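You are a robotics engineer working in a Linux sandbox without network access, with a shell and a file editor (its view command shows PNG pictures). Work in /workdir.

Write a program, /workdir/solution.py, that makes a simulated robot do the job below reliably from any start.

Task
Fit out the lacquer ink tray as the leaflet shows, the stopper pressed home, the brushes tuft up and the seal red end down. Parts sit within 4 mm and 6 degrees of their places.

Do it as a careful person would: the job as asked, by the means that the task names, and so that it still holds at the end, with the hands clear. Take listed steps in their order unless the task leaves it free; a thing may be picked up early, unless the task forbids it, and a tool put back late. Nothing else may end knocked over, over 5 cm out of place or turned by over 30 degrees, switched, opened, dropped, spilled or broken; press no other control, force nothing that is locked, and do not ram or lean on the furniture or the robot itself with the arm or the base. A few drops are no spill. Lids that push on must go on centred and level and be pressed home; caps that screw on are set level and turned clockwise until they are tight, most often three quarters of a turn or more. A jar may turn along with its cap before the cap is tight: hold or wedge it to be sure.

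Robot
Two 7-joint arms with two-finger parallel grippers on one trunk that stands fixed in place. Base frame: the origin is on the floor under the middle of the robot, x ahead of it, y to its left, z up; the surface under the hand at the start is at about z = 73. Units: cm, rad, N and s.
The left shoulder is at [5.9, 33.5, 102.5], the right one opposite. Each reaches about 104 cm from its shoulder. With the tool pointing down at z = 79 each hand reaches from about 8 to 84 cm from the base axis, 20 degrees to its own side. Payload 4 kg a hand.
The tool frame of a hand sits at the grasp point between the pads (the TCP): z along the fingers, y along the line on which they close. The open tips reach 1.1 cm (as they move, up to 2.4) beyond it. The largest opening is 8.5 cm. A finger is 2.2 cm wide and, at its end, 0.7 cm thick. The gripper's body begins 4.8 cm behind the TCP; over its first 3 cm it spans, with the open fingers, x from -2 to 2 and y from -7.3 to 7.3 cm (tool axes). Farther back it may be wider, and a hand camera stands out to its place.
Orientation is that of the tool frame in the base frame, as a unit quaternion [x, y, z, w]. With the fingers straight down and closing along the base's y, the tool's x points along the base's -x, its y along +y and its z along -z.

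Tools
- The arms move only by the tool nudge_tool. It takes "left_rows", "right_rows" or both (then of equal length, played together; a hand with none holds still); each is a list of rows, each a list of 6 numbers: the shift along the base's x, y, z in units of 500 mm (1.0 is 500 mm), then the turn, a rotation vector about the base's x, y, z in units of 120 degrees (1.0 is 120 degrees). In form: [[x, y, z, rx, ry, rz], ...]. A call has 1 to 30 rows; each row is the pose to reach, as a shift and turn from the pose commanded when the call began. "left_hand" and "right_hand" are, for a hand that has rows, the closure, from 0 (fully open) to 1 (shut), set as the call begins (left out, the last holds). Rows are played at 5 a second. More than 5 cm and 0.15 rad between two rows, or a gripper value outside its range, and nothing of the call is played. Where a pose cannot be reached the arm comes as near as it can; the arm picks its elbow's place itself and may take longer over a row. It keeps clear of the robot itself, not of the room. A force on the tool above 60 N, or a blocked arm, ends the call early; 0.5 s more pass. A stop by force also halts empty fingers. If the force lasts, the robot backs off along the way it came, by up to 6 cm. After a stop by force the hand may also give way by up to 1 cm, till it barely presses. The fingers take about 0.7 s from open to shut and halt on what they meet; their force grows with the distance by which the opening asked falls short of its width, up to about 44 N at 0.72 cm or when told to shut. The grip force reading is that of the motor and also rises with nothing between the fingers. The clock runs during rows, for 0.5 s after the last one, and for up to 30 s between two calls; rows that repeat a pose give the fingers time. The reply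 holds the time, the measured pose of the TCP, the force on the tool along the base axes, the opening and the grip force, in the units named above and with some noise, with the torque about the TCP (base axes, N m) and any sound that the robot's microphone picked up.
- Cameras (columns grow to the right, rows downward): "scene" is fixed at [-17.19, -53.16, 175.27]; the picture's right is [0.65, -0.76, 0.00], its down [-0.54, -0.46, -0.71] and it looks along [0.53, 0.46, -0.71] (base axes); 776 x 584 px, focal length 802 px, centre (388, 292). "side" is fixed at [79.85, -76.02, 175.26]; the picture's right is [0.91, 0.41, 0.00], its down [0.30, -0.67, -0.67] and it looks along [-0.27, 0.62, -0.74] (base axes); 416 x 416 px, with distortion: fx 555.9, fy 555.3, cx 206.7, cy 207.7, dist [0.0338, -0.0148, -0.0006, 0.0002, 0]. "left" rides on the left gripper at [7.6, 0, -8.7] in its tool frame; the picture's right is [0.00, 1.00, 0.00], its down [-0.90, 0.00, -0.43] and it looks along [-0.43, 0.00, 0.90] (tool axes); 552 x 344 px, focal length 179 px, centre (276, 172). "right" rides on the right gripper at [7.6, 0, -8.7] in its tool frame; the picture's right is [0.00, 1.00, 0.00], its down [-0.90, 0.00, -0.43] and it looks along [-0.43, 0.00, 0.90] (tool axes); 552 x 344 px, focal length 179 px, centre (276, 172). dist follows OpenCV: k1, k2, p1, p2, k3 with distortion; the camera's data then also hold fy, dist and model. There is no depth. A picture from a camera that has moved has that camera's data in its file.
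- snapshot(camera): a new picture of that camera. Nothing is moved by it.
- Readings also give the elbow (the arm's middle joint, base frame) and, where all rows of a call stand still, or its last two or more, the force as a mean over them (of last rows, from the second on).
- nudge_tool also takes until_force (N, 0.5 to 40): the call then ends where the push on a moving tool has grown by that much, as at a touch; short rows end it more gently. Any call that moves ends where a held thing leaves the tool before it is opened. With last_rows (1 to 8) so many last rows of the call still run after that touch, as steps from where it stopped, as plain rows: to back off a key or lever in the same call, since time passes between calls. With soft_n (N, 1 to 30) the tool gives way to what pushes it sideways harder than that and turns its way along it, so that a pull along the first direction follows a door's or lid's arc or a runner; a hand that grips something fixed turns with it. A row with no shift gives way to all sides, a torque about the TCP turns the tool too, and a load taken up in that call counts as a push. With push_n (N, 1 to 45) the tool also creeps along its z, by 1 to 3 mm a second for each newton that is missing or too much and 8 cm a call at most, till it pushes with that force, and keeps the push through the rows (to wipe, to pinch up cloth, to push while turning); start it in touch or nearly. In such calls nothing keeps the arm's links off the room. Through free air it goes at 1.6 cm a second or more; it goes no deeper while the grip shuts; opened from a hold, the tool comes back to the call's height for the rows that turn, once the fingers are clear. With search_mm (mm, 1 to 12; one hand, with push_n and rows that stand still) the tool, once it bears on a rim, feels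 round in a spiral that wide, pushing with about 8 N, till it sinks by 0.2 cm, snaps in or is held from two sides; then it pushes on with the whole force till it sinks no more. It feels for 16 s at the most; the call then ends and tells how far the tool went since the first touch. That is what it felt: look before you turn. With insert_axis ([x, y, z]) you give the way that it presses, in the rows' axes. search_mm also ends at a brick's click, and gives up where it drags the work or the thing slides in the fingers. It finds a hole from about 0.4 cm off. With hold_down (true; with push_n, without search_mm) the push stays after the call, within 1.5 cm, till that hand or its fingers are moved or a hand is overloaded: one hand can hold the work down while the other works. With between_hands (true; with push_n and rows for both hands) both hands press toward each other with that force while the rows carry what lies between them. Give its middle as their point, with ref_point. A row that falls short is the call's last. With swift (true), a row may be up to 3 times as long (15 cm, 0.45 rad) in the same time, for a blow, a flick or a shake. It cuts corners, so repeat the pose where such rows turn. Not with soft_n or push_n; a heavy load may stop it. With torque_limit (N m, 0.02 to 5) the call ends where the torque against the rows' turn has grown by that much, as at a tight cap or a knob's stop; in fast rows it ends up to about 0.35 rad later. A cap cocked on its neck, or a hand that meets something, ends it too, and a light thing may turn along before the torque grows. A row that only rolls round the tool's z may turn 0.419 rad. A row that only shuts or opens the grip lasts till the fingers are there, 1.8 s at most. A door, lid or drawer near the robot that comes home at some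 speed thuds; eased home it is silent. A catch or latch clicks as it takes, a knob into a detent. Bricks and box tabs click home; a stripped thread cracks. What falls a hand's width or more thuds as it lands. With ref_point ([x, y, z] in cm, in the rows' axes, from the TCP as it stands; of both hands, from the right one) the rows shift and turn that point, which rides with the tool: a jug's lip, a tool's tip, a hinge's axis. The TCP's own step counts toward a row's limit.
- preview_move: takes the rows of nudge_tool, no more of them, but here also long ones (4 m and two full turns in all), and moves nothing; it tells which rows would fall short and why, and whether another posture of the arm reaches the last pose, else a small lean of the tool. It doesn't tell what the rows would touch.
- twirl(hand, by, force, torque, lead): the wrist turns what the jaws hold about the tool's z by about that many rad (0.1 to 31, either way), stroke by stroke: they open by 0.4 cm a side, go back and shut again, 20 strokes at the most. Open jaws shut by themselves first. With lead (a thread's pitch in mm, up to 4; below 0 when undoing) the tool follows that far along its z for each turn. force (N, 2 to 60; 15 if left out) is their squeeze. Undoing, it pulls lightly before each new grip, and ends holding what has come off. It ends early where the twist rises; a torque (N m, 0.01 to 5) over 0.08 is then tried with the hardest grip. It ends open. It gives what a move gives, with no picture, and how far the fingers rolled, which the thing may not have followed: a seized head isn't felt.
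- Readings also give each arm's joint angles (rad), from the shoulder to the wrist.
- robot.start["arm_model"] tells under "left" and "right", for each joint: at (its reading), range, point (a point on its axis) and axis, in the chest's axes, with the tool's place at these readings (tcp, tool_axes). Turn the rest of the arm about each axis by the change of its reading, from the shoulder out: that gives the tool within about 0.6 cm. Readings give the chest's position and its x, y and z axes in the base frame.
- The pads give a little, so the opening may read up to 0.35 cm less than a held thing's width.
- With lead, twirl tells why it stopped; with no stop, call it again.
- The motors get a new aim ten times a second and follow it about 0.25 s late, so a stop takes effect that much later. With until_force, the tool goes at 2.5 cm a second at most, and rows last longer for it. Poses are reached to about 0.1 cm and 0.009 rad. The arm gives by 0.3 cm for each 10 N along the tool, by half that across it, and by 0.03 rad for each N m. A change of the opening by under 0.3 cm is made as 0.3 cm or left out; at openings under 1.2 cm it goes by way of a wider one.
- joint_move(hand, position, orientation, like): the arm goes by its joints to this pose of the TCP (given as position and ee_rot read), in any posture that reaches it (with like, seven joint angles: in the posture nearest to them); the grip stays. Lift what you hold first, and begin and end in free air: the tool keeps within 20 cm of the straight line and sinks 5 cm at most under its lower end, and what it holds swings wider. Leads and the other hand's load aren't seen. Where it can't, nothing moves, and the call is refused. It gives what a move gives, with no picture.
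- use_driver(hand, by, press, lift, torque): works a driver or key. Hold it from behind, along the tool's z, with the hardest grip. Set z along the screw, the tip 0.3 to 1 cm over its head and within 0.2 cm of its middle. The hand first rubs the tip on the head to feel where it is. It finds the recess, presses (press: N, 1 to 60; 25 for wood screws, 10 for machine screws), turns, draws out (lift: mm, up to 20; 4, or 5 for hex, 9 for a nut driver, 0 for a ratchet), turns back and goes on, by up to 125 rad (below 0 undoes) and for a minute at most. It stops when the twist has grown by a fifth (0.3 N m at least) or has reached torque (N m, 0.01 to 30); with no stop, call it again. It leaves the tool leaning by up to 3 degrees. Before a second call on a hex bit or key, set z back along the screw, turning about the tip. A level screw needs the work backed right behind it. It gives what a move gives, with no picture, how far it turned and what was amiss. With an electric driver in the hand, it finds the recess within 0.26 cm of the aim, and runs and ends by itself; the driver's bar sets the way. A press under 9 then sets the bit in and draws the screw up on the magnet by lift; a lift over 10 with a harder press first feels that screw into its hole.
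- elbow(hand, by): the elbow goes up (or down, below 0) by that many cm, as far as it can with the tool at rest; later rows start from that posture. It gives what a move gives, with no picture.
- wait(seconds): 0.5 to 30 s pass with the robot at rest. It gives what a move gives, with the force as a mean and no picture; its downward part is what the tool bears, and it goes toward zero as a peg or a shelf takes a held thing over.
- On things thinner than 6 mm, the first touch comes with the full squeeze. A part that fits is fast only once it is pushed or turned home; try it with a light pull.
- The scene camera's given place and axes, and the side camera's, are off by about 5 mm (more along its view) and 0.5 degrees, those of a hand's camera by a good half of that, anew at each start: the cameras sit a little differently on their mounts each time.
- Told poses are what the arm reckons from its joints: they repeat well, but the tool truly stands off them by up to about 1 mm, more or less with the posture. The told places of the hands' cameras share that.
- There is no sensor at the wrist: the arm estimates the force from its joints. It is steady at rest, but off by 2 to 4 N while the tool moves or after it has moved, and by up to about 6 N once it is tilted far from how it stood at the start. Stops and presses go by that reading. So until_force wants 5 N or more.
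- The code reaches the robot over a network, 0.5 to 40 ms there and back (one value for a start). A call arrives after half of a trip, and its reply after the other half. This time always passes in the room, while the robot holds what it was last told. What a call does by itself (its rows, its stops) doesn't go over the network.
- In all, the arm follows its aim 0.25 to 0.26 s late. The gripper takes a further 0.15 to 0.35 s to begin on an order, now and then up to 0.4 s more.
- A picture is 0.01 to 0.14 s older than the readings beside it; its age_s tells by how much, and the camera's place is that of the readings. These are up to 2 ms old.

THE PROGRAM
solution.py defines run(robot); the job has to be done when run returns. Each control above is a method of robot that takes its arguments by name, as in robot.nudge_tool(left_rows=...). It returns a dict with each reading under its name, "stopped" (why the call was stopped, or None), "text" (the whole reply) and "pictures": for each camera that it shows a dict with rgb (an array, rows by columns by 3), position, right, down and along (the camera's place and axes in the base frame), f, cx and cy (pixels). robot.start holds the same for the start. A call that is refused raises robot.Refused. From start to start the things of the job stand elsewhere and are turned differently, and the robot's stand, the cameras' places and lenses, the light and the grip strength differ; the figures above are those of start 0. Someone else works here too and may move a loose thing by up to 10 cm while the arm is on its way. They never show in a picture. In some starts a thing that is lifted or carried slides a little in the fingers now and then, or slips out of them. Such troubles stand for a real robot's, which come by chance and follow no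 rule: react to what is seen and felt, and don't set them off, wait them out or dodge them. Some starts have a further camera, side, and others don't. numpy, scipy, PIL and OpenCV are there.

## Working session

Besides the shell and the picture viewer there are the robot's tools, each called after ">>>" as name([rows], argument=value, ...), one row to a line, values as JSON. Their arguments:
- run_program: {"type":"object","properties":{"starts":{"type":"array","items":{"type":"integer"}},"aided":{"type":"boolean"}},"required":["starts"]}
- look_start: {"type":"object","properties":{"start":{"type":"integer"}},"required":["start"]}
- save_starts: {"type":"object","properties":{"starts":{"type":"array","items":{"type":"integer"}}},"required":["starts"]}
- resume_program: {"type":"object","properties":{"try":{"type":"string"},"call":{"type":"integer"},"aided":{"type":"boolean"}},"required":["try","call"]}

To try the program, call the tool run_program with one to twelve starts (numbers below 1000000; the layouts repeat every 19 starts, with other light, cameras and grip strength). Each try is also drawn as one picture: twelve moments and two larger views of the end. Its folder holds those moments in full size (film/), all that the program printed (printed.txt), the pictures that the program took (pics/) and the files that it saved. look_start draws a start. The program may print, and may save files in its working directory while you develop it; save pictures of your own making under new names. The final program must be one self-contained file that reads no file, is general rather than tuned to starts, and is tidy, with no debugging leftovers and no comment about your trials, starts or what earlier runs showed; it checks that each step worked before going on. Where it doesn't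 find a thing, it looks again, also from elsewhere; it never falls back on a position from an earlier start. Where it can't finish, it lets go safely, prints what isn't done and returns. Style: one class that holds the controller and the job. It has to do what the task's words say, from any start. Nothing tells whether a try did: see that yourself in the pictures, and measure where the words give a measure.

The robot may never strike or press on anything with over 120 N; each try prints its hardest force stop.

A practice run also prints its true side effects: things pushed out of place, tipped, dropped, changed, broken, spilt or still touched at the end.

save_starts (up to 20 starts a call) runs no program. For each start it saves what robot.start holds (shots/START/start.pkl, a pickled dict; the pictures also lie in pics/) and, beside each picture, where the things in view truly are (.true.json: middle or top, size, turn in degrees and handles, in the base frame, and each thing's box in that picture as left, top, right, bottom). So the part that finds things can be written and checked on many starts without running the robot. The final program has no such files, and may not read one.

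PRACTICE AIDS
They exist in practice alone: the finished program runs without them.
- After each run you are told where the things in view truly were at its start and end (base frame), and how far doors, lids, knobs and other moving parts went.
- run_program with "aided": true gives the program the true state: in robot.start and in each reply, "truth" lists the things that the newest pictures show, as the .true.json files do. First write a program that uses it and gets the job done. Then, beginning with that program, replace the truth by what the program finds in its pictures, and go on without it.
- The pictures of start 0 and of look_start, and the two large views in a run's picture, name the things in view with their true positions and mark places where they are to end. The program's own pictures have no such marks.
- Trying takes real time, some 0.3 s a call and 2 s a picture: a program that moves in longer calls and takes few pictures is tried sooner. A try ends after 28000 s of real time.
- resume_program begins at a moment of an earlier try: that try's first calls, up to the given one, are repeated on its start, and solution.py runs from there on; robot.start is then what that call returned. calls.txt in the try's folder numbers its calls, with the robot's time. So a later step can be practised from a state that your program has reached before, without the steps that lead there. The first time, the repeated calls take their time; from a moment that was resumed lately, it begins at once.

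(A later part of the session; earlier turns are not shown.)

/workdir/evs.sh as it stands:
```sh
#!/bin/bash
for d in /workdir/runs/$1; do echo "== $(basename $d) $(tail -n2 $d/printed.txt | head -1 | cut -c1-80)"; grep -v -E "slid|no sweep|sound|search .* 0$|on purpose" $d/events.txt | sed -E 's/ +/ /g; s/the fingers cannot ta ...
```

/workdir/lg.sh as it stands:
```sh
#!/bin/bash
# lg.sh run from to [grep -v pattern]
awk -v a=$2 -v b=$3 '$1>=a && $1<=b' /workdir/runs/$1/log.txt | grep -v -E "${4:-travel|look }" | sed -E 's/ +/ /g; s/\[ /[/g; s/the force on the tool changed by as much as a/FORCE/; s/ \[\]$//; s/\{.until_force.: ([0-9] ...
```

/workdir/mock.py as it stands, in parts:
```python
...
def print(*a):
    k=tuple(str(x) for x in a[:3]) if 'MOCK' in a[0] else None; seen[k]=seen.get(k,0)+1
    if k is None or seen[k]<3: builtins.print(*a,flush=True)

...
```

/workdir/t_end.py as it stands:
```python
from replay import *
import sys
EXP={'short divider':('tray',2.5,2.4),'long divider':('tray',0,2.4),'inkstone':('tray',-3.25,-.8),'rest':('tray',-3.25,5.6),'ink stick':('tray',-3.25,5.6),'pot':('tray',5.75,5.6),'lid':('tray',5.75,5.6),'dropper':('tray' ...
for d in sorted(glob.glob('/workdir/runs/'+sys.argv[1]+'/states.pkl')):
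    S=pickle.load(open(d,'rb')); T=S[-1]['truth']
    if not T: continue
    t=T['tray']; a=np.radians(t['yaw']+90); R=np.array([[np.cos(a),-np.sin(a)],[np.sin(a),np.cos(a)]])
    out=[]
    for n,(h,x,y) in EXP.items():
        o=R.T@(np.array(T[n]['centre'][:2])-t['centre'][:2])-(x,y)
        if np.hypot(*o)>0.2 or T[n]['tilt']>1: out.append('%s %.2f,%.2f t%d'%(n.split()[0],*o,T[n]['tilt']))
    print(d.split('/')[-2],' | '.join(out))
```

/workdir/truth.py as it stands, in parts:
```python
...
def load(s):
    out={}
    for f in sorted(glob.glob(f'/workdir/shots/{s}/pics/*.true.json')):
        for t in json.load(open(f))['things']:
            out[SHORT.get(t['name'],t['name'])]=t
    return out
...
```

>>> run_program(starts=[151,152,153,154,155,156,157], aided=true)

```text
start 151: the program ran to its end; ended at 1030 s after 610 calls; force stops 0; side effects: none; picture: runs/035_start151/film.png
truly, at the start (base frame, cm): short divider middle [70.0, 2.0, 74.6], turned -90.0 degrees; long divider middle [74.0, 2.0, 74.6], turned -90.0 degrees; purple inkstone middle [45.6, 19.8, 75.1], turned 91.0 degrees; ink stick rest middle [50.2, 29.5, 75.1], turned -72.0 degrees; vermilion ink stick middle [66.8, 22.4, 75.0], turned 118.0 degrees; copper water dropper middle [67.0, 30.5, 75.6], turned -46.0 degrees; seal paste pot middle [53.1, -27.0, 75.1], turned 106.0 degrees; blue porcelain lid middle [62.2, -26.4, 75.2], turned 10.0 degrees; walnut brush stand middle [55.0, -13.0, 75.7], turned -90.0 degrees; bamboo writing brush middle [70.0, -15.0, 83.8], turned -90.0 degrees; black writing brush middle [70.0, -21.0, 83.0], turned -90.0 degrees; red writing brush middle [70.0, -27.0, 82.1], turned -90.0 degrees; green stone seal middle [45.2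, -25.9, 77.0], turned 1.0 degrees; brass stopper middle [44.2, 14.6, 74.6], turned -157.0 degrees; lacquer ink tray middle [56.0, 2.0, 74.9], turned -90.0 degrees; ink kit board middle [60.0, 2.0, 75.0], turned -90.0 degrees
truly, at the end (base frame, cm): short divider middle [58.7, 4.4, 75.2], turned -90.0 degrees; long divider middle [56.1, 4.4, 75.2], turned 0.0 degrees; purple inkstone middle [53.0, 1.2, 75.7], turned -90.0 degrees; ink stick rest middle [53.0, 7.6, 75.7], turned -90.0 degrees; vermilion ink stick middle [53.0, 7.5, 77.1], turned -90.0 degrees; copper water dropper middle [61.8, 1.0, 76.2], turned -90.0 degrees; seal paste pot middle [62.2, 7.6, 75.7], turned 166.0 degrees; blue porcelain lid middle [62.2, 7.6, 77.7], turned 41.0 degrees; walnut brush stand middle [56.1, -4.5, 76.3], turned -90.0 degrees; bamboo writing brush middle [62.4, -4.4, 84.9], turned -90.0 degrees; black writing brush middle [58.2, -4.4, 84.1], turned -45.0 degrees; red writing brush middle [54.0, -4.4, 83.2], turned 135.0 degrees; green stone seal middle [49.8, -4.5, 78.5], turned 180.0 degrees; brass stopper middle [61.8, 1.1, 78.4], turned 28.0 degrees; striped cloth middle [61.5, 51.3, 75.7], its own corners [[71.4, 56.1, 74.8], [74.6, 51.6, 74.4], [52.5, 39.5, 73.0], [51.9, 56.4, 73.0]], 29% lying open
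The ink tray is fitted out.
20 events, t 1030.3 cpu 197 MB 304

start 152: the program ran to its end; ended at 825 s after 469 calls; force stops 0; side effects: none; picture: runs/035_start152/film.png
truly, at the start (base frame, cm): short divider middle [65.0, 7.0, 74.6], turned -90.0 degrees; long divider middle [69.0, 7.0, 74.6], turned -90.0 degrees; purple inkstone middle [42.8, 23.3, 75.1], turned 104.0 degrees; ink stick rest middle [54.9, 26.5, 75.1], turned -26.0 degrees; vermilion ink stick middle [68.5, 27.2, 74.6], turned -150.0 degrees; copper water dropper middle [60.9, 38.8, 75.6], turned 118.0 degrees; seal paste pot middle [47.0, -19.0, 75.1], turned 77.0 degrees; blue porcelain lid middle [71.9, -19.2, 74.9], turned -88.0 degrees; walnut brush stand middle [50.0, -8.0, 75.7], turned -90.0 degrees; bamboo writing brush middle [65.0, -10.0, 83.8], turned -90.0 degrees; black writing brush middle [65.0, -16.0, 83.0], turned -90.0 degrees; red writing brush middle [65.0, -22.0, 82.1], turned -90.0 degrees; green stone seal middle [57.2, -21.2, 77.0], turned -158.0 degrees; brass stopper middle [69.3, 38.1, 74.6], turned 3.0 degrees; lacquer ink tray middle [51.0, 7.0, 74.9], turned -90.0 degrees; ink kit board middle [55.0, 7.0, 75.0], turned -90.0 degrees
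truly, at the end (base frame, cm): short divider middle [53.5, 9.4, 75.2], turned -90.0 degrees; long divider middle [51.0, 9.4, 75.2], turned 0.0 degrees; purple inkstone middle [47.8, 6.2, 75.7], turned -89.0 degrees; ink stick rest middle [47.8, 12.6, 75.7], turned -90.0 degrees; vermilion ink stick middle [47.8, 12.6, 77.1], turned -90.0 degrees; copper water dropper middle [56.5, 6.0, 76.2], turned -90.0 degrees; seal paste pot middle [56.7, 12.6, 75.7], turned 92.0 degrees; blue porcelain lid middle [56.7, 12.6, 77.7], turned -42.0 degrees; walnut brush stand middle [51.0, 0.5, 76.3], turned -91.0 degrees; bamboo writing brush middle [57.3, 0.5, 84.9], turned -90.0 degrees; black writing brush middle [53.1, 0.5, 84.1], turned -30.0 degrees; red writing brush middle [48.9, 0.6, 83.2], turned 105.0 degrees; green stone seal middle [44.7, 0.7, 78.5], turned -90.0 degrees; brass stopper middle [56.5, 6.1, 78.4], turned -110.0 degrees; striped cloth middle [56.5, 56.3, 75.7], its own corners [[66.4, 61.1, 74.8], [69.6, 56.6, 74.4], [47.5, 44.5, 73.0], [46.9, 61.4, 73.0]], 29% lying open
The ink tray is fitted out.
19 events, t 825.3 cpu 170 MB 286

start 153: the program ran to its end; ended at 785 s after 478 calls; force stops 0; side effects: none; picture: runs/035_start153/film.png
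truly, at the start (base frame, cm): short divider middle [60.0, 2.0, 74.6], turned -90.0 degrees; long divider middle [64.0, 2.0, 74.6], turned -90.0 degrees; purple inkstone middle [42.5, 18.5, 75.1], turned -90.0 degrees; ink stick rest middle [38.4, 31.5, 75.1], turned 82.0 degrees; vermilion ink stick middle [64.6, 18.1, 74.6], turned -7.0 degrees; copper water dropper middle [57.0, 32.4, 75.6], turned 42.0 degrees; seal paste pot middle [34.9, -21.8, 75.1], turned 76.0 degrees; blue porcelain lid middle [46.3, -23.5, 75.2], turned 115.0 degrees; walnut brush stand middle [45.0, -13.0, 75.7], turned -90.0 degrees; bamboo writing brush middle [60.0, -15.0, 83.8], turned -90.0 degrees; black writing brush middle [60.0, -21.0, 83.0], turned -90.0 degrees; red writing brush middle [60.0, -27.0, 82.1], turned -90.0 degrees; green stone seal middle [60.4, -30.7, 77.0], turned 11.0 degrees; brass stopper middle [50.9, 23.8, 74.6], turned 105.0 degrees; lacquer ink tray middle [46.0, 2.0, 74.9], turned -90.0 degrees; ink kit board middle [50.0, 2.0, 75.0], turned -90.0 degrees
truly, at the end (base frame, cm): short divider middle [48.4, 4.4, 75.2], turned -90.0 degrees; long divider middle [46.0, 4.4, 75.2], turned 0.0 degrees; purple inkstone middle [42.7, 1.2, 75.7], turned -89.0 degrees; ink stick rest middle [42.7, 7.5, 75.7], turned 90.0 degrees; vermilion ink stick middle [42.7, 7.5, 77.1], turned -90.0 degrees; copper water dropper middle [51.7, 0.9, 76.2], turned -90.0 degrees; seal paste pot middle [51.6, 7.6, 75.7], turned 121.0 degrees; blue porcelain lid middle [51.6, 7.6, 77.7], turned 129.0 degrees; walnut brush stand middle [45.9, -4.6, 76.3], turned -90.0 degrees; bamboo writing brush middle [52.3, -4.6, 84.9], turned -75.0 degrees; black writing brush middle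 [48.0, -4.7, 84.1], turned -30.0 degrees; red writing brush middle [43.8, -4.7, 83.2], turned 90.0 degrees; green stone seal middle [39.6, -4.7, 78.5], turned -90.0 degrees; brass stopper middle [51.7, 1.0, 78.4], turned -128.0 degrees; striped cloth middle [51.5, 51.3, 75.7], its own corners [[61.4, 56.1, 74.8], [64.6, 51.6, 74.4], [42.5, 39.5, 73.0], [41.9, 56.4, 73.0]], 29% lying open
The ink tray is fitted out.
17 events, t 785.4 cpu 149 MB 283

start 154: the program ran to its end; ended at 711 s after 397 calls; force stops 0; side effects: none; picture: runs/035_start154/film.png
truly, at the start (base frame, cm): short divider middle [60.0, 2.0, 74.6], turned -90.0 degrees; long divider middle [57.9, 5.9, 74.6], turned -92.0 degrees; purple inkstone middle [45.9, 16.9, 75.1], turned -73.0 degrees; ink stick rest middle [41.3, 31.7, 75.1], turned 22.0 degrees; vermilion ink stick middle [61.0, 22.1, 75.0], turned 163.0 degrees; copper water dropper middle [51.5, 30.4, 75.6], turned -176.0 degrees; seal paste pot middle [46.7, -19.6, 75.1], turned -6.0 degrees; blue porcelain lid middle [40.7, -29.1, 75.2], turned -32.0 degrees; walnut brush stand middle [45.0, -13.0, 75.7], turned -90.0 degrees; bamboo writing brush middle [60.0, -15.0, 83.8], turned -90.0 degrees; black writing brush middle [60.0, -21.0, 83.0], turned -90.0 degrees; red writing brush middle [60.0, -27.0, 82.1], turned -90.0 degrees; green stone seal middle [65.6, -11.7, 77.0], turned -179.0 degrees; brass stopper middle [62.7, 32.6, 74.6], turned 105.0 degrees; lacquer ink tray middle [46.0, 2.0, 74.9], turned -90.0 degrees; ink kit board middle [50.0, 2.0, 75.0], turned -90.0 degrees
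truly, at the end (base frame, cm): short divider middle [48.5, 4.4, 75.2], turned -90.0 degrees; long divider middle [46.0, 4.4, 75.2], turned 0.0 degrees; purple inkstone middle [42.9, 1.1, 75.7], turned -90.0 degrees; ink stick rest middle [42.9, 7.6, 75.7], turned -90.0 degrees; vermilion ink stick middle [42.8, 7.6, 77.1], turned -91.0 degrees; copper water dropper middle [51.8, 1.1, 76.2], turned -89.0 degrees; seal paste pot middle [51.8, 7.6, 75.7], turned -21.0 degrees; blue porcelain lid middle [51.9, 7.6, 77.7], turned -17.0 degrees; walnut brush stand middle [46.1, -4.6, 76.3], turned -90.0 degrees; bamboo writing brush middle [52.5, -4.6, 84.9], turned -75.0 degrees; black writing brush middle [48.2, -4.6, 84.1], turned -30.0 degrees; red writing brush middle [44.1, -4.6, 83.2], turned 75.0 degrees; green stone seal middle [39.8, -4.6, 78.5], turned -179.0 degrees; brass stopper middle [51.8, 1.2, 78.4], turned -112.0 degrees; striped cloth middle [51.5, 51.3, 75.7], its own corners [[61.4, 56.1, 74.8], [64.6, 51.6, 74.4], [42.5, 39.5, 73.0], [41.9, 56.4, 73.0]], 29% lying open
The ink tray is fitted out.
5 events, t 710.7 cpu 158 MB 287

start 155: the program ran to its end; ended at 733 s after 425 calls; force stops 0; side effects: none; picture: runs/035_start155/film.png
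truly, at the start (base frame, cm): short divider middle [58.2, -6.6, 74.6], turned -81.0 degrees; long divider middle [64.0, -13.0, 74.6], turned -90.0 degrees; purple inkstone middle [42.5, 3.5, 75.1], turned -90.0 degrees; ink stick rest middle [45.4, 12.4, 75.1], turned -74.0 degrees; vermilion ink stick middle [55.0, 16.1, 74.6], turned -11.0 degrees; copper water dropper middle [67.6, 13.9, 75.3], turned 46.0 degrees; seal paste pot middle [67.1, -41.9, 74.9], turned 147.0 degrees; blue porcelain lid middle [37.0, -47.0, 74.9], turned -8.0 degrees; walnut brush stand middle [46.8, -40.9, 75.7], turned -178.0 degrees; bamboo writing brush middle [60.0, -30.0, 83.8], turned -90.0 degrees; black writing brush middle [60.0, -36.0, 83.0], turned -90.0 degrees; red writing brush middle [60.0, -42.0, 82.1], turned -90.0 degrees; green stone seal middle [55.7, -25.6, 77.0], turned -89.0 degrees; brass stopper middle [54.5, 8.2, 74.6], turned 50.0 degrees; ink kit board middle [50.0, -13.0, 75.0], turned -90.0 degrees; lacquer ink tray middle [46.0, -13.0, 74.9], turned -90.0 degrees
truly, at the end (base frame, cm): short divider middle [48.5, -10.6, 75.2], turned -90.0 degrees; long divider middle [46.1, -10.6, 75.2], turned 0.0 degrees; purple inkstone middle [42.8, -13.9, 75.7], turned -90.0 degrees; ink stick rest middle [42.8, -7.3, 75.7], turned -90.0 degrees; vermilion ink stick middle [42.7, -7.3, 77.1], turned -90.0 degrees; copper water dropper middle [51.8, -14.0, 76.2], turned -90.0 degrees; seal paste pot middle [51.8, -7.4, 75.7], turned -97.0 degrees; blue porcelain lid middle [51.8, -7.4, 77.7], turned 80.0 degrees; walnut brush stand middle [45.8, -19.4, 76.3], turned -90.0 degrees; bamboo writing brush middle [52.1, -19.4, 84.9], turned -90.0 degrees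; black writing brush middle [47.9, -19.3, 84.1], turned -59.0 degrees; red writing brush middle [43.7, -19.4, 83.2], turned 90.0 degrees; green stone seal middle [39.5, -19.4, 78.5], turned -90.0 degrees; brass stopper middle [51.8, -13.9, 78.4], turned 96.0 degrees; striped cloth middle [51.5, 36.3, 75.7], its own corners [[61.4, 41.1, 74.8], [64.6, 36.6, 74.4], [42.5, 24.5, 73.0], [41.9, 41.4, 73.0]], 29% lying open; cloth box middle [45.0, 71.5, 75.5], turned -90.0 degrees
The ink tray is fitted out.
12 events, t 733.1 cpu 161 MB 294

start 156: the program ran to its end; ended at 808 s after 459 calls; force stops 0; side effects: none; picture: runs/035_start156/film.png
truly, at the start (base frame, cm): short divider middle [55.0, -8.0, 74.6], turned -90.0 degrees; long divider middle [60.3, -15.7, 74.6], turned 93.0 degrees; purple inkstone middle [37.5, 8.5, 75.1], turned -90.0 degrees; ink stick rest middle [35.0, 19.6, 75.1], turned -32.0 degrees; vermilion ink stick middle [54.0, 12.1, 74.9], turned -71.0 degrees; copper water dropper middle [50.4, 21.7, 75.6], turned -13.0 degrees; seal paste pot middle [47.6, -39.7, 75.1], turned 82.0 degrees; blue porcelain lid middle [37.9, -40.5, 75.2], turned -95.0 degrees; walnut brush stand middle [40.0, -23.0, 75.7], turned -90.0 degrees; bamboo writing brush middle [55.0, -25.0, 83.8], turned -90.0 degrees; black writing brush middle [55.0, -31.0, 83.0], turned -90.0 degrees; red writing brush middle [55.0, -37.0, 82.1], turned -90.0 degrees; green stone seal middle [32.6, -29.0, 77.0], turned -131.0 degrees; brass stopper middle [50.1, 4.4, 74.6], turned 145.0 degrees; lacquer ink tray middle [41.0, -8.0, 74.9], turned -90.0 degrees; ink kit board middle [45.0, -8.0, 75.0], turned -90.0 degrees
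truly, at the end (base frame, cm): short divider middle [43.6, -5.7, 75.2], turned -90.0 degrees; long divider middle [41.1, -5.6, 75.2], turned 0.0 degrees; purple inkstone middle [37.9, -9.0, 75.7], turned -89.0 degrees; ink stick rest middle [37.7, -2.4, 75.7], turned -90.0 degrees; vermilion ink stick middle [37.8, -2.4, 77.1], turned -90.0 degrees; copper water dropper middle [46.8, -9.0, 76.2], turned -91.0 degrees; seal paste pot middle [46.7, -2.4, 75.7], turned 128.0 degrees; blue porcelain lid middle [46.7, -2.5, 77.7], turned -65.0 degrees; walnut brush stand middle [40.9, -14.5, 76.3], turned -90.0 degrees; bamboo writing brush middle [47.2, -14.5, 84.9], turned -74.0 degrees; black writing brush middle [43.0, -14.5, 84.1], turned 0.0 degrees; red writing brush middle [38.9, -14.5, 83.2], turned 75.0 degrees; green stone seal middle [34.6, -14.6, 78.5], turned 0.0 degrees; brass stopper middle [46.8, -8.9, 78.4], turned 125.0 degrees; striped cloth middle [46.5, 41.3, 75.7], its own corners [[56.4, 46.1, 74.8], [59.6, 41.6, 74.4], [37.5, 29.5, 73.0], [36.9, 46.4, 73.0]], 29% lying open; cloth box middle [40.0, 76.5, 75.5], turned -90.0 degrees
The ink tray is fitted out.
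8 events, t 808.4 cpu 160 MB 291

start 157: the program ran to its end; ended at 870 s after 465 calls; force stops 0; side effects: none; picture: runs/035_start157/film.png
truly, at the start (base frame, cm): short divider middle [77.4, 25.6, 74.4], turned -1.0 degrees; long divider middle [74.0, 2.0, 74.6], turned -90.0 degrees; purple inkstone middle [55.9, 19.9, 75.1], turned -75.0 degrees; ink stick rest middle [47.3, 31.5, 75.1], turned -137.0 degrees; vermilion ink stick middle [57.6, 32.6, 74.6], turned 160.0 degrees; copper water dropper middle [65.8, 29.4, 75.6], turned 71.0 degrees; seal paste pot middle [58.8, -31.6, 75.0], turned 147.0 degrees; blue porcelain lid middle [61.2, -18.0, 75.2], turned -138.0 degrees; walnut brush stand middle [56.5, -10.7, 75.7], turned -90.0 degrees; bamboo writing brush middle [70.0, -15.0, 83.8], turned -90.0 degrees; black writing brush middle [70.0, -21.0, 83.0], turned -90.0 degrees; red writing brush middle [70.0, -27.0, 82.1], turned -90.0 degrees; green stone seal middle [73.8, -29.5, 77.0], turned 112.0 degrees; brass stopper middle [69.7, 1.9, 74.6], turned -47.0 degrees; lacquer ink tray middle [56.0, 2.0, 74.9], turned -90.0 degrees; ink kit board middle [60.0, 2.0, 75.0], turned -90.0 degrees
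truly, at the end (base frame, cm): short divider middle [58.5, 4.4, 75.2], turned -90.0 degrees; long divider middle [56.1, 4.4, 75.2], turned 0.0 degrees; purple inkstone middle [52.9, 1.1, 75.7], turned -90.0 degrees; ink stick rest middle [52.8, 7.5, 75.7], turned 90.0 degrees; vermilion ink stick middle [52.8, 7.5, 77.1], turned -90.0 degrees; copper water dropper middle [61.6, 1.0, 76.2], turned -89.0 degrees; seal paste pot middle [61.7, 7.5, 75.7], turned -125.0 degrees; blue porcelain lid middle [61.8, 7.5, 77.7], turned -123.0 degrees; walnut brush stand middle [56.0, -4.5, 76.3], turned -89.0 degrees; bamboo writing brush middle [62.3, -4.4, 84.9], turned -75.0 degrees; black writing brush middle [58.1, -4.4, 84.1], turned -59.0 degrees; red writing brush middle [53.9, -4.5, 83.2], turned 135.0 degrees; green stone seal middle [49.7, -4.6, 78.5], turned -179.0 degrees; brass stopper middle [61.6, 1.1, 78.4], turned 106.0 degrees; striped cloth middle [61.5, 51.3, 75.7], its own corners [[71.4, 56.1, 74.8], [74.6, 51.6, 74.4], [52.5, 39.5, 73.0], [51.9, 56.4, 73.0]], 29% lying open
The ink tray is fitted out.
16 events, t 870.0 cpu 173 MB 296
```

```bash
cd /workdir; ./evs.sh '035*' | cut -c1-420; ./py t_end.py '035*' | cut -c1-220
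```

```text
== 035_start151 The ink tray is fitted out.
157 FAIL long SLIP|230 probes long 2|261 FAIL inkstone SLIP|358 probes inkstone 8|420 probes rest 7|482 FAIL dropper SLIP|507 unseated dropper|591 set down stopper|594 FAIL stopper SLIP|637 set down stopper|754 unseated ink stick
== 035_start152 The ink tray is fitted out.
153 probes long 4|373 set down stopper|426 probes stopper 2|445 unseated dropper|454 unseated dropper|693 FAIL seal SLIP|765 unseated dropper|770 unseated dropper
== 035_start153 The ink tray is fitted out.
158 probes long 5|440 probes stopper 11
== 035_start154 The ink tray is fitted out.
336 set down stopper
== 035_start155 The ink tray is fitted out.
127 FAIL long SLIP|183 probes long 2|384 set down stopper|593 probes black 2
== 035_start156 The ink tray is fitted out.
118 probes short 3|397 set down stopper|451 probes stopper 4|751 unseated lid
== 035_start157 The ink tray is fitted out.
124 aside seal|156 FAIL long the arm does not get there|408 set down stopper|733 unseated red|748 unseated red
035_start151 pot 0.35,0.10 t0 | lid 0.35,0.10 t0
035_start152 dropper -0.25,-0.20 t0 | stopper -0.25,-0.10 t0 | seal 0.00,0.20 t0
035_start153 dropper -0.05,-0.20 t0
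035_start154 
035_start155 dropper 0.05,-0.20 t0 | stand -0.20,0.10 t0 | bamboo -0.20,0.10 t0 | black -0.20,0.20 t0 | red -0.20,0.10 t0 | seal -0.20,0.10 t0
035_start156 
035_start157 dropper -0.15,-0.20 t0
```

```bash
cd /workdir && cat > t_trace.py <<'E'
from replay import *
import sys
S=pickle.load(open('/workdir/runs/%s/states.pkl'%sys.argv[1],'rb')); last=None
for s in S:
    T=s['truth']
    if not T: continue
    now=tuple(tuple(T[n]['centre']) for n in sys.argv[2:] if n in T)
    if now!=last: print('%.0f'%s['t'],s['name'],s['tag'],s['held'],now)
    last=now
E
./py t_trace.py 035_start151 tray pot | tail -14; W=170 ./lg.sh 035_start151 296 425 "travel|trim|look|nudge" | cut -c1-150
```

```text
0  find_tray None ((56.0, 2.0, 74.9), (53.1, -27.0, 75.1))
331 inkstone insert inkstone ((56.1, 2.0, 74.9), (53.1, -27.0, 75.1))
336 inkstone insert inkstone ((56.1, 1.9, 74.9), (53.1, -27.0, 75.1))
446 pot insert pot ((56.1, 1.9, 74.9), (62.1, 7.6, 79.6))
447 pot insert pot ((56.1, 1.9, 74.9), (62.2, 7.5, 77.9))
457 pot move None ((56.1, 1.9, 74.9), (62.2, 7.6, 75.7))
 297 held 5.56 43.5 [-0.5, 0.4, -3.2]
 303 load [] [-0.03 0.03 -0. ] [-0.06 -0.74 -0.02] err [0.03 0.07 -0.38] yaw -0.2 tilt 0.5/4
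 303 seat [0.67 0.67] [0.05 0.01 0.01] [-0.02 -0.11 -0.13] err [0.03 -0.02 -0.03] yaw 0.1 tilt 0.0/0
 305 load [] [-0.03 0.04 0.01] [-0.14 -0.36 -0.18] err [0.05 0.02 -0.39] yaw 0.4 tilt 0.4/3
 305 seat [0.66 0.72 0.71 0.66] [0.35 -0.02 0.03] [-0.03 -0.18 -0.1 ] err [0.38 -0.04 -0.03] yaw -0.0 tilt 0.0/0
 312 sunk to [0.02 -0.03 0.71]
 313 load [] [-0.02 0.03 -0.02] [-0.13 -0.22 -0.02] err [-0.01 0.04 -0.38] yaw -0.3 tilt 0.2/4
 313 seat [0.68 0.68] [-0.02 0.04 -0.02] [0.02 0.01 -0.02] err [0.36 -0.01 -0.03] yaw -0.1 tilt 0.0/0
 320 sunk to [0.05 0.02 0.68]
 321 load [] [-0.03 0.03 0.01] [-0.1 -0.18 -0.16] err [0.02 -0.01 -0.4 ] yaw 0.5 tilt 0.5/4
 321 seat [0.68 0.69] [0.03 -0.02 0. ] [0.02 -0. 0.09] err [0.39 -0.03 -0.03] yaw 0.0 tilt 0.0/0
 324 sunk to [0.16 -0.03 0.7 ]
 325 load [] [-0.02 0.03 -0.01] [-0.13 -0.32 -0.11] err [0.05 0.05 -0.4 ] yaw -0.1 tilt 0.1/4
 325 seat [0.69 0.66] [-0.02 0. 0. ] [-0.02 0.02 0.05] err [0.37 -0.02 -0.03] yaw 0.1 tilt 0.0/0
 330 sunk to [-0.2 -0.06 0.45]
 331 load [] [-0.04 0.03 0.01] [-0.08 -0.53 -0.26] err [0.1 -0.02 -0.41] yaw 0.0 tilt 0.7/4
 331 seat [0.68 0.68] [0.06 -0.01 0.01] [-0.01 0.02 0.01] err [0.33 -0.03 -0.03] yaw 0.1 tilt 0.0/0
 335 sunk to [0.05 -0.08 0.69]
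 336 load [] [-0.03 0.03 0.02] [-0.12 -0.48 -0.24] err [0.08 0.03 -0.44] yaw -0.1 tilt 0.3/4
 336 seat [0.67 0.67] [-0.01 -0.03 -0. ] [-0.01 0.01 -0.17] err [0.32 0.03 -0.03] yaw -0.1 tilt 0.0/0
 340 sunk to [0.09 0.15 0.59]
 341 load [] [0. 0.02 0.02] [-0.04 -2.06 0.06] err [0.04 0.02 -0.25] yaw -0.4 tilt 1.9/6
 341 !! slid inkstone [0. 0.02 0.02] -2.1
 341 seat [0.68 0.67] [0. 0.01 0.02] [-0.07 0.01 0.06] err [0.32 0.05 -0.03] yaw -0.0 tilt 0.0/0
 346 sunk to [0.21 0.06 0.71]
 347 load [] [0.01 0.03 0.04] [-0.06 -0.79 0.02] err [0.03 0. -0.33] yaw 0.2 tilt 0.2/5
 347 seat [0.65 0.67] [0.02 0.02 0.01] [-0.07 -0.07 0.13] err [0.34 0.07 -0.03] yaw 0.1 tilt 0.0/0
 355 sunk to [-0.25 0.01 0.07]
 358 !! probes inkstone 8
 358 seat [0.7 0.69] [-0.04 0.01 -0.02] [0.01 0.46 -0.03] err [0.3 0.08 -0.03] yaw 0.1 tilt 0.0/0
 358 seated inkstone True [0.86 0.84] misfit 0.60 err [-0.07 0.02 -0.04] yaw 0.5 tilt 0.4/0
 358 === attempt rest
 365 track rest True [0.62 0.63 0.63 0.63 0.63] err [-0.05 0.01 0.02] yaw -0.4 tilt 0.1/0
 365 resolve rest True err [-0.05 0.01 0.02] yaw -0.4 tilt 0.1/0
 371 track rest True [0.82 0.82 0.82 0.82 0.82] err [-0.03 0. -0.02] yaw -0.2 tilt 0.0/0
 371 resolve rest True err [-0.03 0. -0.02] yaw -0.2 tilt 0.0/0
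 371 take rest left cost 5.0 lean 0 gap 7.18 grasp [-0. -0. 3.76] [0. 0. -1.] err [-0.03 0. -0.02] yaw -0.2 tilt 0.0/0
 378 held 5.56 43.5 [-0.3, 0.9, -2.0]
 380 load [] [0.01 -0.01 -0. ] [-0.09 0.49 -0.07] err [-0.04 0. 0.04] yaw 0.2 tilt 0.4/0
 380 seat [0.72 0.72] [0.03 -0. -0.01] [-0.07 0.13 -0.14] err [0.31 0.06 -0.03] yaw -0.1 tilt 0.0/0
 382 load [] [0.01 -0.01 -0.02] [-0.02 0.79 -0.14] err [0.02 0.03 0.07] yaw -0.2 tilt 0.4/1
 382 seat [0.76 0.76] [0.05 0.02 -0.01] [-0.07 0.05 0.04] err [0.36 0.08 -0.03] yaw -0.0 tilt 0.0/0
 387 sunk to [0.06 -0.02 1.48]
 388 load [] [0.01 -0.01 -0.01] [-0.04 0.82 -0.1 ] err [-0.01 0.04 0.03] yaw -0.0 tilt 0.5/1
 388 seat [0.77 0.77] [-0.01 -0.01 -0.02] [-0.08 0.1 0.04] err [0.36 0.08 -0.03] yaw 0.0 tilt 0.0/0
 390 sunk to [0.03 -0. 1.48]
 391 load [] [0.01 -0.01 -0.02] [-0.03 1.17 -0.17] err [0.02 0.1 -0. ] yaw 0.1 tilt 0.4/0
 391 seat [0.79 0.79] [0.01 0.01 -0.01] [-0.09 0.08 -0. ] err [0.36 0.08 -0.03] yaw 0.0 tilt 0.0/0
 395 sunk to [-0.14 0.02 1.41]
 396 load [] [0.01 -0.01 -0.03] [-0.03 0.89 -0.13] err [0. 0.1 0.1] yaw 0.0 tilt 0.6/1
 396 seat [0.77 0.77] [-0.01 -0. -0.01] [-0.06 0.01 0.05] err [0.36 0.08 -0.03] yaw 0.1 tilt 0.0/0
 402 sunk to [0.2 -0. 1.47]
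 403 load [] [0. -0.01 -0. ] [-0.11 0.97 -0.08] err [-0.01 0.04 0.01] yaw 0.5 tilt 0.5/1
 403 seat [0.77 0.77] [-0.01 -0.01 -0.01] [-0.08 0.05 0.04] err [0.35 0.07 -0.03] yaw 0.1 tilt 0.0/0
 408 sunk to [0.1 0.07 1.47]
 409 load [] [0. -0.01 0.01] [-0.07 1.07 -0.08] err [-0.03 0.08 0.08] yaw -0.0 tilt 0.4/1
 409 seat [0.78 0.78] [0.03 0.03 0.01] [-0.09 0.07 -0.11] err [0.37 0.09 -0.03] yaw -0.0 tilt 0.0/0
 413 sunk to [0.09 -0.12 1.45]
 415 load [] [0. -0.01 -0.01] [-0.07 1.19 -0.1 ] err [-0.07 0.02 -0.03] yaw 0.1 tilt 0.4/1
 415 seat [0.78 0.78] [-0.04 -0.04 -0.01] [-0.09 0.04 0.07] err [0.33 0.06 -0.03] yaw 0.1 tilt 0.0/0
 417 sunk to [-0.18 0.02 0.87]
 420 !! probes rest 7
 420 seat [0.76 0.76] [-0.01 0.03 -0.02] [-0.03 0.02 -0.05] err [0.32 0.08 -0.03] yaw 0.0 tilt 0.0/0
 420 seated rest True [0.84 0.82] misfit 0.47 err [-0.02 0.01 -0.02] yaw -0.1 tilt 0.2/0
 420 === attempt pot
```

```bash
cd /workdir && cat src/d_finder.py | sed -n 1,215p
```

```text
def likelihood(features, material):
    """The logarithm of how well each colour fits the material."""
    mean, spread = np.split(np.array(COLOURS[material]), 2)
    red, yellow = unit(mean[1:])
    whiten = np.array([[1, 0, 0], [0, red, yellow], [0, -yellow, red]]) / spread[:, None]
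    scores = cv2.transform(features, np.c_[whiten, -whiten @ mean] / 2)
    return -3.5 * cv2.log(cv2.transform(scores * scores, np.ones((1, 4)))) - np.float32(np.log(spread.prod()))


def lighting(view, expected, usual):
    """The colour that the light gives the board all over the picture, told from the bare board and table nearby."""
    means = np.float32([colour[:3] for colour in COLOURS.values()])
    colours = view.colours[::4, ::4] * PIXEL_STEP - means[expected[::2, ::2]] + means[1]
    field = np.broadcast_to(np.float32(usual), colours.shape)
    for tolerance, reach in ((2.0, 40), (1.0, 9)):
        misfit = (((colours - field) / (0.4, 0.04, 0.05) / tolerance) ** 2).sum(2, keepdims=True)
        weight = np.float32(np.isin(expected[::2, ::2, None], (1, 2)) / (1 + misfit) ** 2)
        sums = cv2.GaussianBlur(np.dstack([weight * (colours - field), weight]), (0, 0), reach)
        field = field + sums[..., :3] / (sums[..., 3:] + 0.04)
    return field


def sight_of(view, layers, model, board_colour):
    """What a view tells about a model, given the rendered layers of everything else.

    It has the depth that covers each pixel, the same with the borders of other things covered too, and for
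    each of the model's materials how much better it explains each pixel than what is expected there.
    """
    depth, expected = composed(view, layers)
    cover = cv2.erode(depth, np.ones((3, 3))) + 0.3
    cover[[0, -1]] = cover[:, [0, -1]] = 0
    borders = cv2.morphologyEx(expected, cv2.MORPH_GRADIENT, np.ones((3, 3))) > 0
    paper, table = (np.uint8(expected == MATERIALS.index(material)) for material in ("paper", "table"))
    borders |= cv2.dilate(paper, np.ones((7, 7))) & cv2.dilate(table, np.ones((7, 7))) > 0
    if view.light is None:
        view.light = lighting(view, expected, board_colour) - np.float32(COLOURS["board"][:3])
    features = view.colours * PIXEL_STEP - cv2.resize(view.light, view.shape[::-1])
    if view.best is None:
        view.best = functools.reduce(np.maximum, (likelihood(features, material) for material in MATERIALS))
    background, regions, evidence = view.best - 2, {}, {}
    for index in np.unique(expected):
        region = cv2.resize(np.uint8(expected == index), view.shape[::-1], interpolation=cv2.INTER_NEAREST)
        region = regions[MATERIALS[index]] = cv2.dilate(region, np.ones((3, 3))) > 0
        known = likelihood(features[region][None], MATERIALS[index])[0] if index else view.best[region] - 0.5
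        background[region] = np.maximum(background[region], known)
    for index in np.unique(model.faces.materials):
        gain = np.clip(likelihood(features, MATERIALS[index]) - background, -2, 2)
        for material in set(regions).intersection(LOOK_ALIKES.get(MATERIALS[index], ())):
            gain[regions[material]] = np.minimum(gain[regions[material]], 0.4)
        evidence[index] = packed(gain)
    return SimpleNamespace(view=view, cover=cover, edge_cover=np.where(borders, 0, cover), evidence=evidence,
                           expected=expected)


def exposed(model, pose, eye):
    """Which of the model's face points can be seen from this place."""
    eye = carry(inverse(pose), eye)
    rays = model.faces.points - eye
    shown = (rays * model.faces.normals).sum(1) < 0
    if len(model.solids) > 1:
        shown[shown] = np.min([strike(solid, eye, rays[shown])[0] for solid in model.solids], 0) > 0.995
    return shown


def witness(sight, model, pose):
    """The face and edge points that a view can tell about, for poses near this one."""
    eye = sight.view.pose[:3, 3]
    faces, edges = exposed(model, pose, eye), outline(model, pose, eye)
    distance = np.linalg.norm(carry(pose, model.middle) - eye)
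    return SimpleNamespace(sight=sight, distance=distance, weight=20 / max(distance, 12),
                           points=model.faces.points[faces], normals=model.faces.normals[faces],
                           materials=model.faces.materials[faces], area=model.faces.area,
                           edges=model.edges.points[edges], along=model.edges.along[edges],
                           lengths=model.edges.length[edges])


def bearings(eyes, points, directions):
    """How far each point is from each eye, and the cosine between its direction and the way there."""
    ranges = np.sqrt((eyes ** 2).sum(1)[:, None] - 2 * eyes @ points.T + (points ** 2).sum(1))
    return ranges, (eyes @ directions.T - (points * directions).sum(1)) / ranges


def support(witnesses, poses):
    """For each pose: the colour evidence and its area, and the length of edges found and looked for.

    Areas and lengths count as large as they appear, so a pose gains nothing by filling the same pixels otherwise.
    """
    totals = np.zeros((4, len(poses)))
    for each in witnesses:
        view, cover = each.sight.view, each.sight.cover
        eyes = carry(inverse(poses), view.pose[:3, 3])
        if len(each.points):
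            pixels, depths = project(view, each.points, poses)
            ranges, cosines = bearings(eyes, each.points, each.normals)
            area = each.weight * each.area * (each.distance / ranges) ** 2 * np.maximum(cosines, 0)
            area *= unhidden(cover, pixels, depths)
            for index in np.unique(each.materials):
                pick = each.materials == index
                totals[0] += (sample(each.sight.evidence[index], pixels[:, pick]) * area[:, pick]).sum(1)
            totals[1] += area.sum(1)
        if len(each.edges):
            pixels, depths = project(view, each.edges, poses)
            run = project(view, each.edges + 0.03 * each.along, poses)[0] - pixels
            tensor, (x, y) = sample(view.tensor, pixels), np.moveaxis(unit(run), -1, 0)
            across = tensor[..., 0] * y * y + tensor[..., 1] * x * x - 2 * tensor[..., 2] * x * y
            along = tensor[..., 0] + tensor[..., 1] - across
            ranges, cosines = bearings(eyes, each.edges, each.along)
            length = each.weight * each.lengths * each.distance / ranges * np.sqrt(1.0001 - cosines ** 2)
            length *= unhidden(each.sight.edge_cover, pixels, depths)
            totals[2] += (length * across / (across + 3 * along + EDGE_CONTRAST ** 2)).sum(1)
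            totals[3] += length.sum(1)
    return totals


def merit(totals):
    return totals[0] + 1.5 * (totals[2] - 0.2 * totals[3])


def judge(sights, model, pose):
    return support([witness(sight, model, pose) for sight in sights], pose[None])[:, 0]


def fittest(sights, model, poses):
    return max(poses, key=lambda pose: merit(judge(sights, model, pose)))


def quality(totals, trust=0.0):
    """How well colours and edges bear a pose out, from about 0 to 1. Trust counts as so much of a good fit."""
    return (totals[0] / 2 + totals[2] + 0.6 * trust) / (totals[1] + totals[3] + 1 + trust)


def borne_out(totals):
    """Whether a pose fits well, or at least its edges do where the colours say little."""
    return quality(totals) > SEEN or quality(totals) > 0.15 and totals[2] > 0.65 * totals[3] + 1.5


def shape_score(model, sight, pose):
    return merit(judge([sight], model, pose))


def mark_score(sign, sight, pose):
    """How well a view shows a mark at this pose; below 0 where it should but doesn't."""
    def fine(values):
        return unit((values - cv2.GaussianBlur(values, (0, 0), 3.5)).ravel())

    view, matches = sight.view, []
    slant = angle(view.pose[:3, 3] - pose[:3, 3], pose[:3, 2])
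    for x, y in itertools.product(np.linspace(-0.12, 0.12, 5), repeat=2):
        pixels, depths = project(view, sign.points, pose @ shift(x, y))
        if unhidden(sight.cover, pixels, depths).mean() < 0.9 or slant > 72:
            return 0.0
        matches.append(fine(sample(view.colours, pixels) @ sign.colour) @ fine(sign.pattern))
    return 10 * (max(matches) - 0.25)


def notch_score(model, window, sight, pose):
    """How well a view shows a divider at this pose, above all its notch, which differs from the wood on both sides."""
    side = unit(carry(inverse(pose), sight.view.pose[:3, 3]) - window)[1]
    points = window + np.stack(np.meshgrid(np.linspace(-1.2, 1.2, 25), [0.29 * np.sign(side)], [-0.18, 0, 0.18]), -1)[0]
    pixels, depths = project(sight.view, points, pose)
    if abs(side) < 0.2 or unhidden(sight.cover, pixels, depths).mean() < 0.9:
        return shape_score(model, sight, pose)
    colours = cv2.blur(sample(sight.view.colours, pixels).mean(1) * (1, 3, 3), (1, 4))
    contrast = ((colours[9:16] - colours[2:9]) * (colours[9:16] - colours[16:23])).sum(1).max()
    return shape_score(model, sight, pose) + 20 * (np.sqrt(max(contrast, 0.0)) - 0.1)


def overhang(view, rod, pose):
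    """How far below its noted foot a rod seems to end: at the first step away from its own colour."""
    toward = unit(carry(inverse(pose), view.pose[:3, 3]) * (1, 1, 0))
    reaches = np.arange(-2.4, 3.2, 0.03)
    lanes = np.array([carry(turn("z", bearing), toward) for bearing in (-20, 0, 20)]) * (rod.size[0] / 2 - 0.04)
    points = lanes[:, None] + np.outer(0.04 - reaches, (0, 0, 1))
    colours = sample(view.colours, project(view, points, pose)[0]).mean(0) * (1, 2, 2)
    steps = np.linalg.norm(np.roll(colours, 4, 0) - np.roll(colours, -4, 0), axis=1)
    foreign = np.maximum(np.linalg.norm(colours - np.median(colours[reaches < -1.2], 0), axis=1) - 0.25, 0)
    scores = np.tanh(steps / 0.25) - 0.1 * np.roll(np.minimum(foreign, 0.3).cumsum(), 8) - 0.35 * np.tanh(abs(reaches))
    peaks = steps >= np.maximum(np.roll(steps, 1), np.roll(steps, -1))
    peaks &= (reaches > -1.2) & (reaches < 2.9) & (scores > 0.1)
    return reaches[peaks][scores[peaks].argmax()] if peaks.any() else 0.0


def capped(ray):
    """The ray scaled so that the greater of its rise and its run is 1."""
    return ray / max(ray[2], np.hypot(*ray[:2]))


def footed(view, rod, pose, touched):
    """The pose of a held, upright rod with its foot where the view shows it.

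    A foot that shows far too low has slid down the pads. Otherwise it is mostly nearer or farther than noted,
    all the more once a touch has told its height.
    """
    reach = overhang(view, rod, pose)
    share = 1.0 if touched else 0.85 * (reach < 0.55)
    return shift(*reach * (share * capped((view.pose - pose)[:3, 3]) - (0, 0, 1))) @ pose


def slipped(sight, part, pose, pads, plumb, touched):
    """The likeliest pose of a held part. Carried, it may have slid down the pads; touched, swivelled on them.

    The plumb is the way that was down, in the tool's frame, when the part was gripped.
    """
    axes = sight.view.tool[:3, :3]
    ways = unit(np.linspace(plumb, -axes[2], 3) * (1, 0, 1)) @ axes.T
    slides, swivels = (grid.ravel() for grid in np.meshgrid(np.arange(0.0, 0.05 if touched else 3.5, 0.08),
                                                            [0.0] if part.tall else np.linspace(-1.0, 1.0, 21) ** 3))
    steps = np.vstack([np.c_[np.outer(slides, way), np.outer(swivels * 1.5 / part.size.max(), axes[:, 1])]
                       for way in ways])
    trials, witnesses = stepped(pose, steps, pads), [witness(sight, part, pose)]
    totals = np.hstack([support(witnesses, some) for some in np.split(trials, len(ways))])
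    doubt = (0.05 if touched else 0.14) * steps.any(1) + 0.2 * np.tile(abs(swivels), len(ways))
    return trials[(merit(totals) / (totals[1] + totals[3] + 1).mean() - doubt).argmax()]
```

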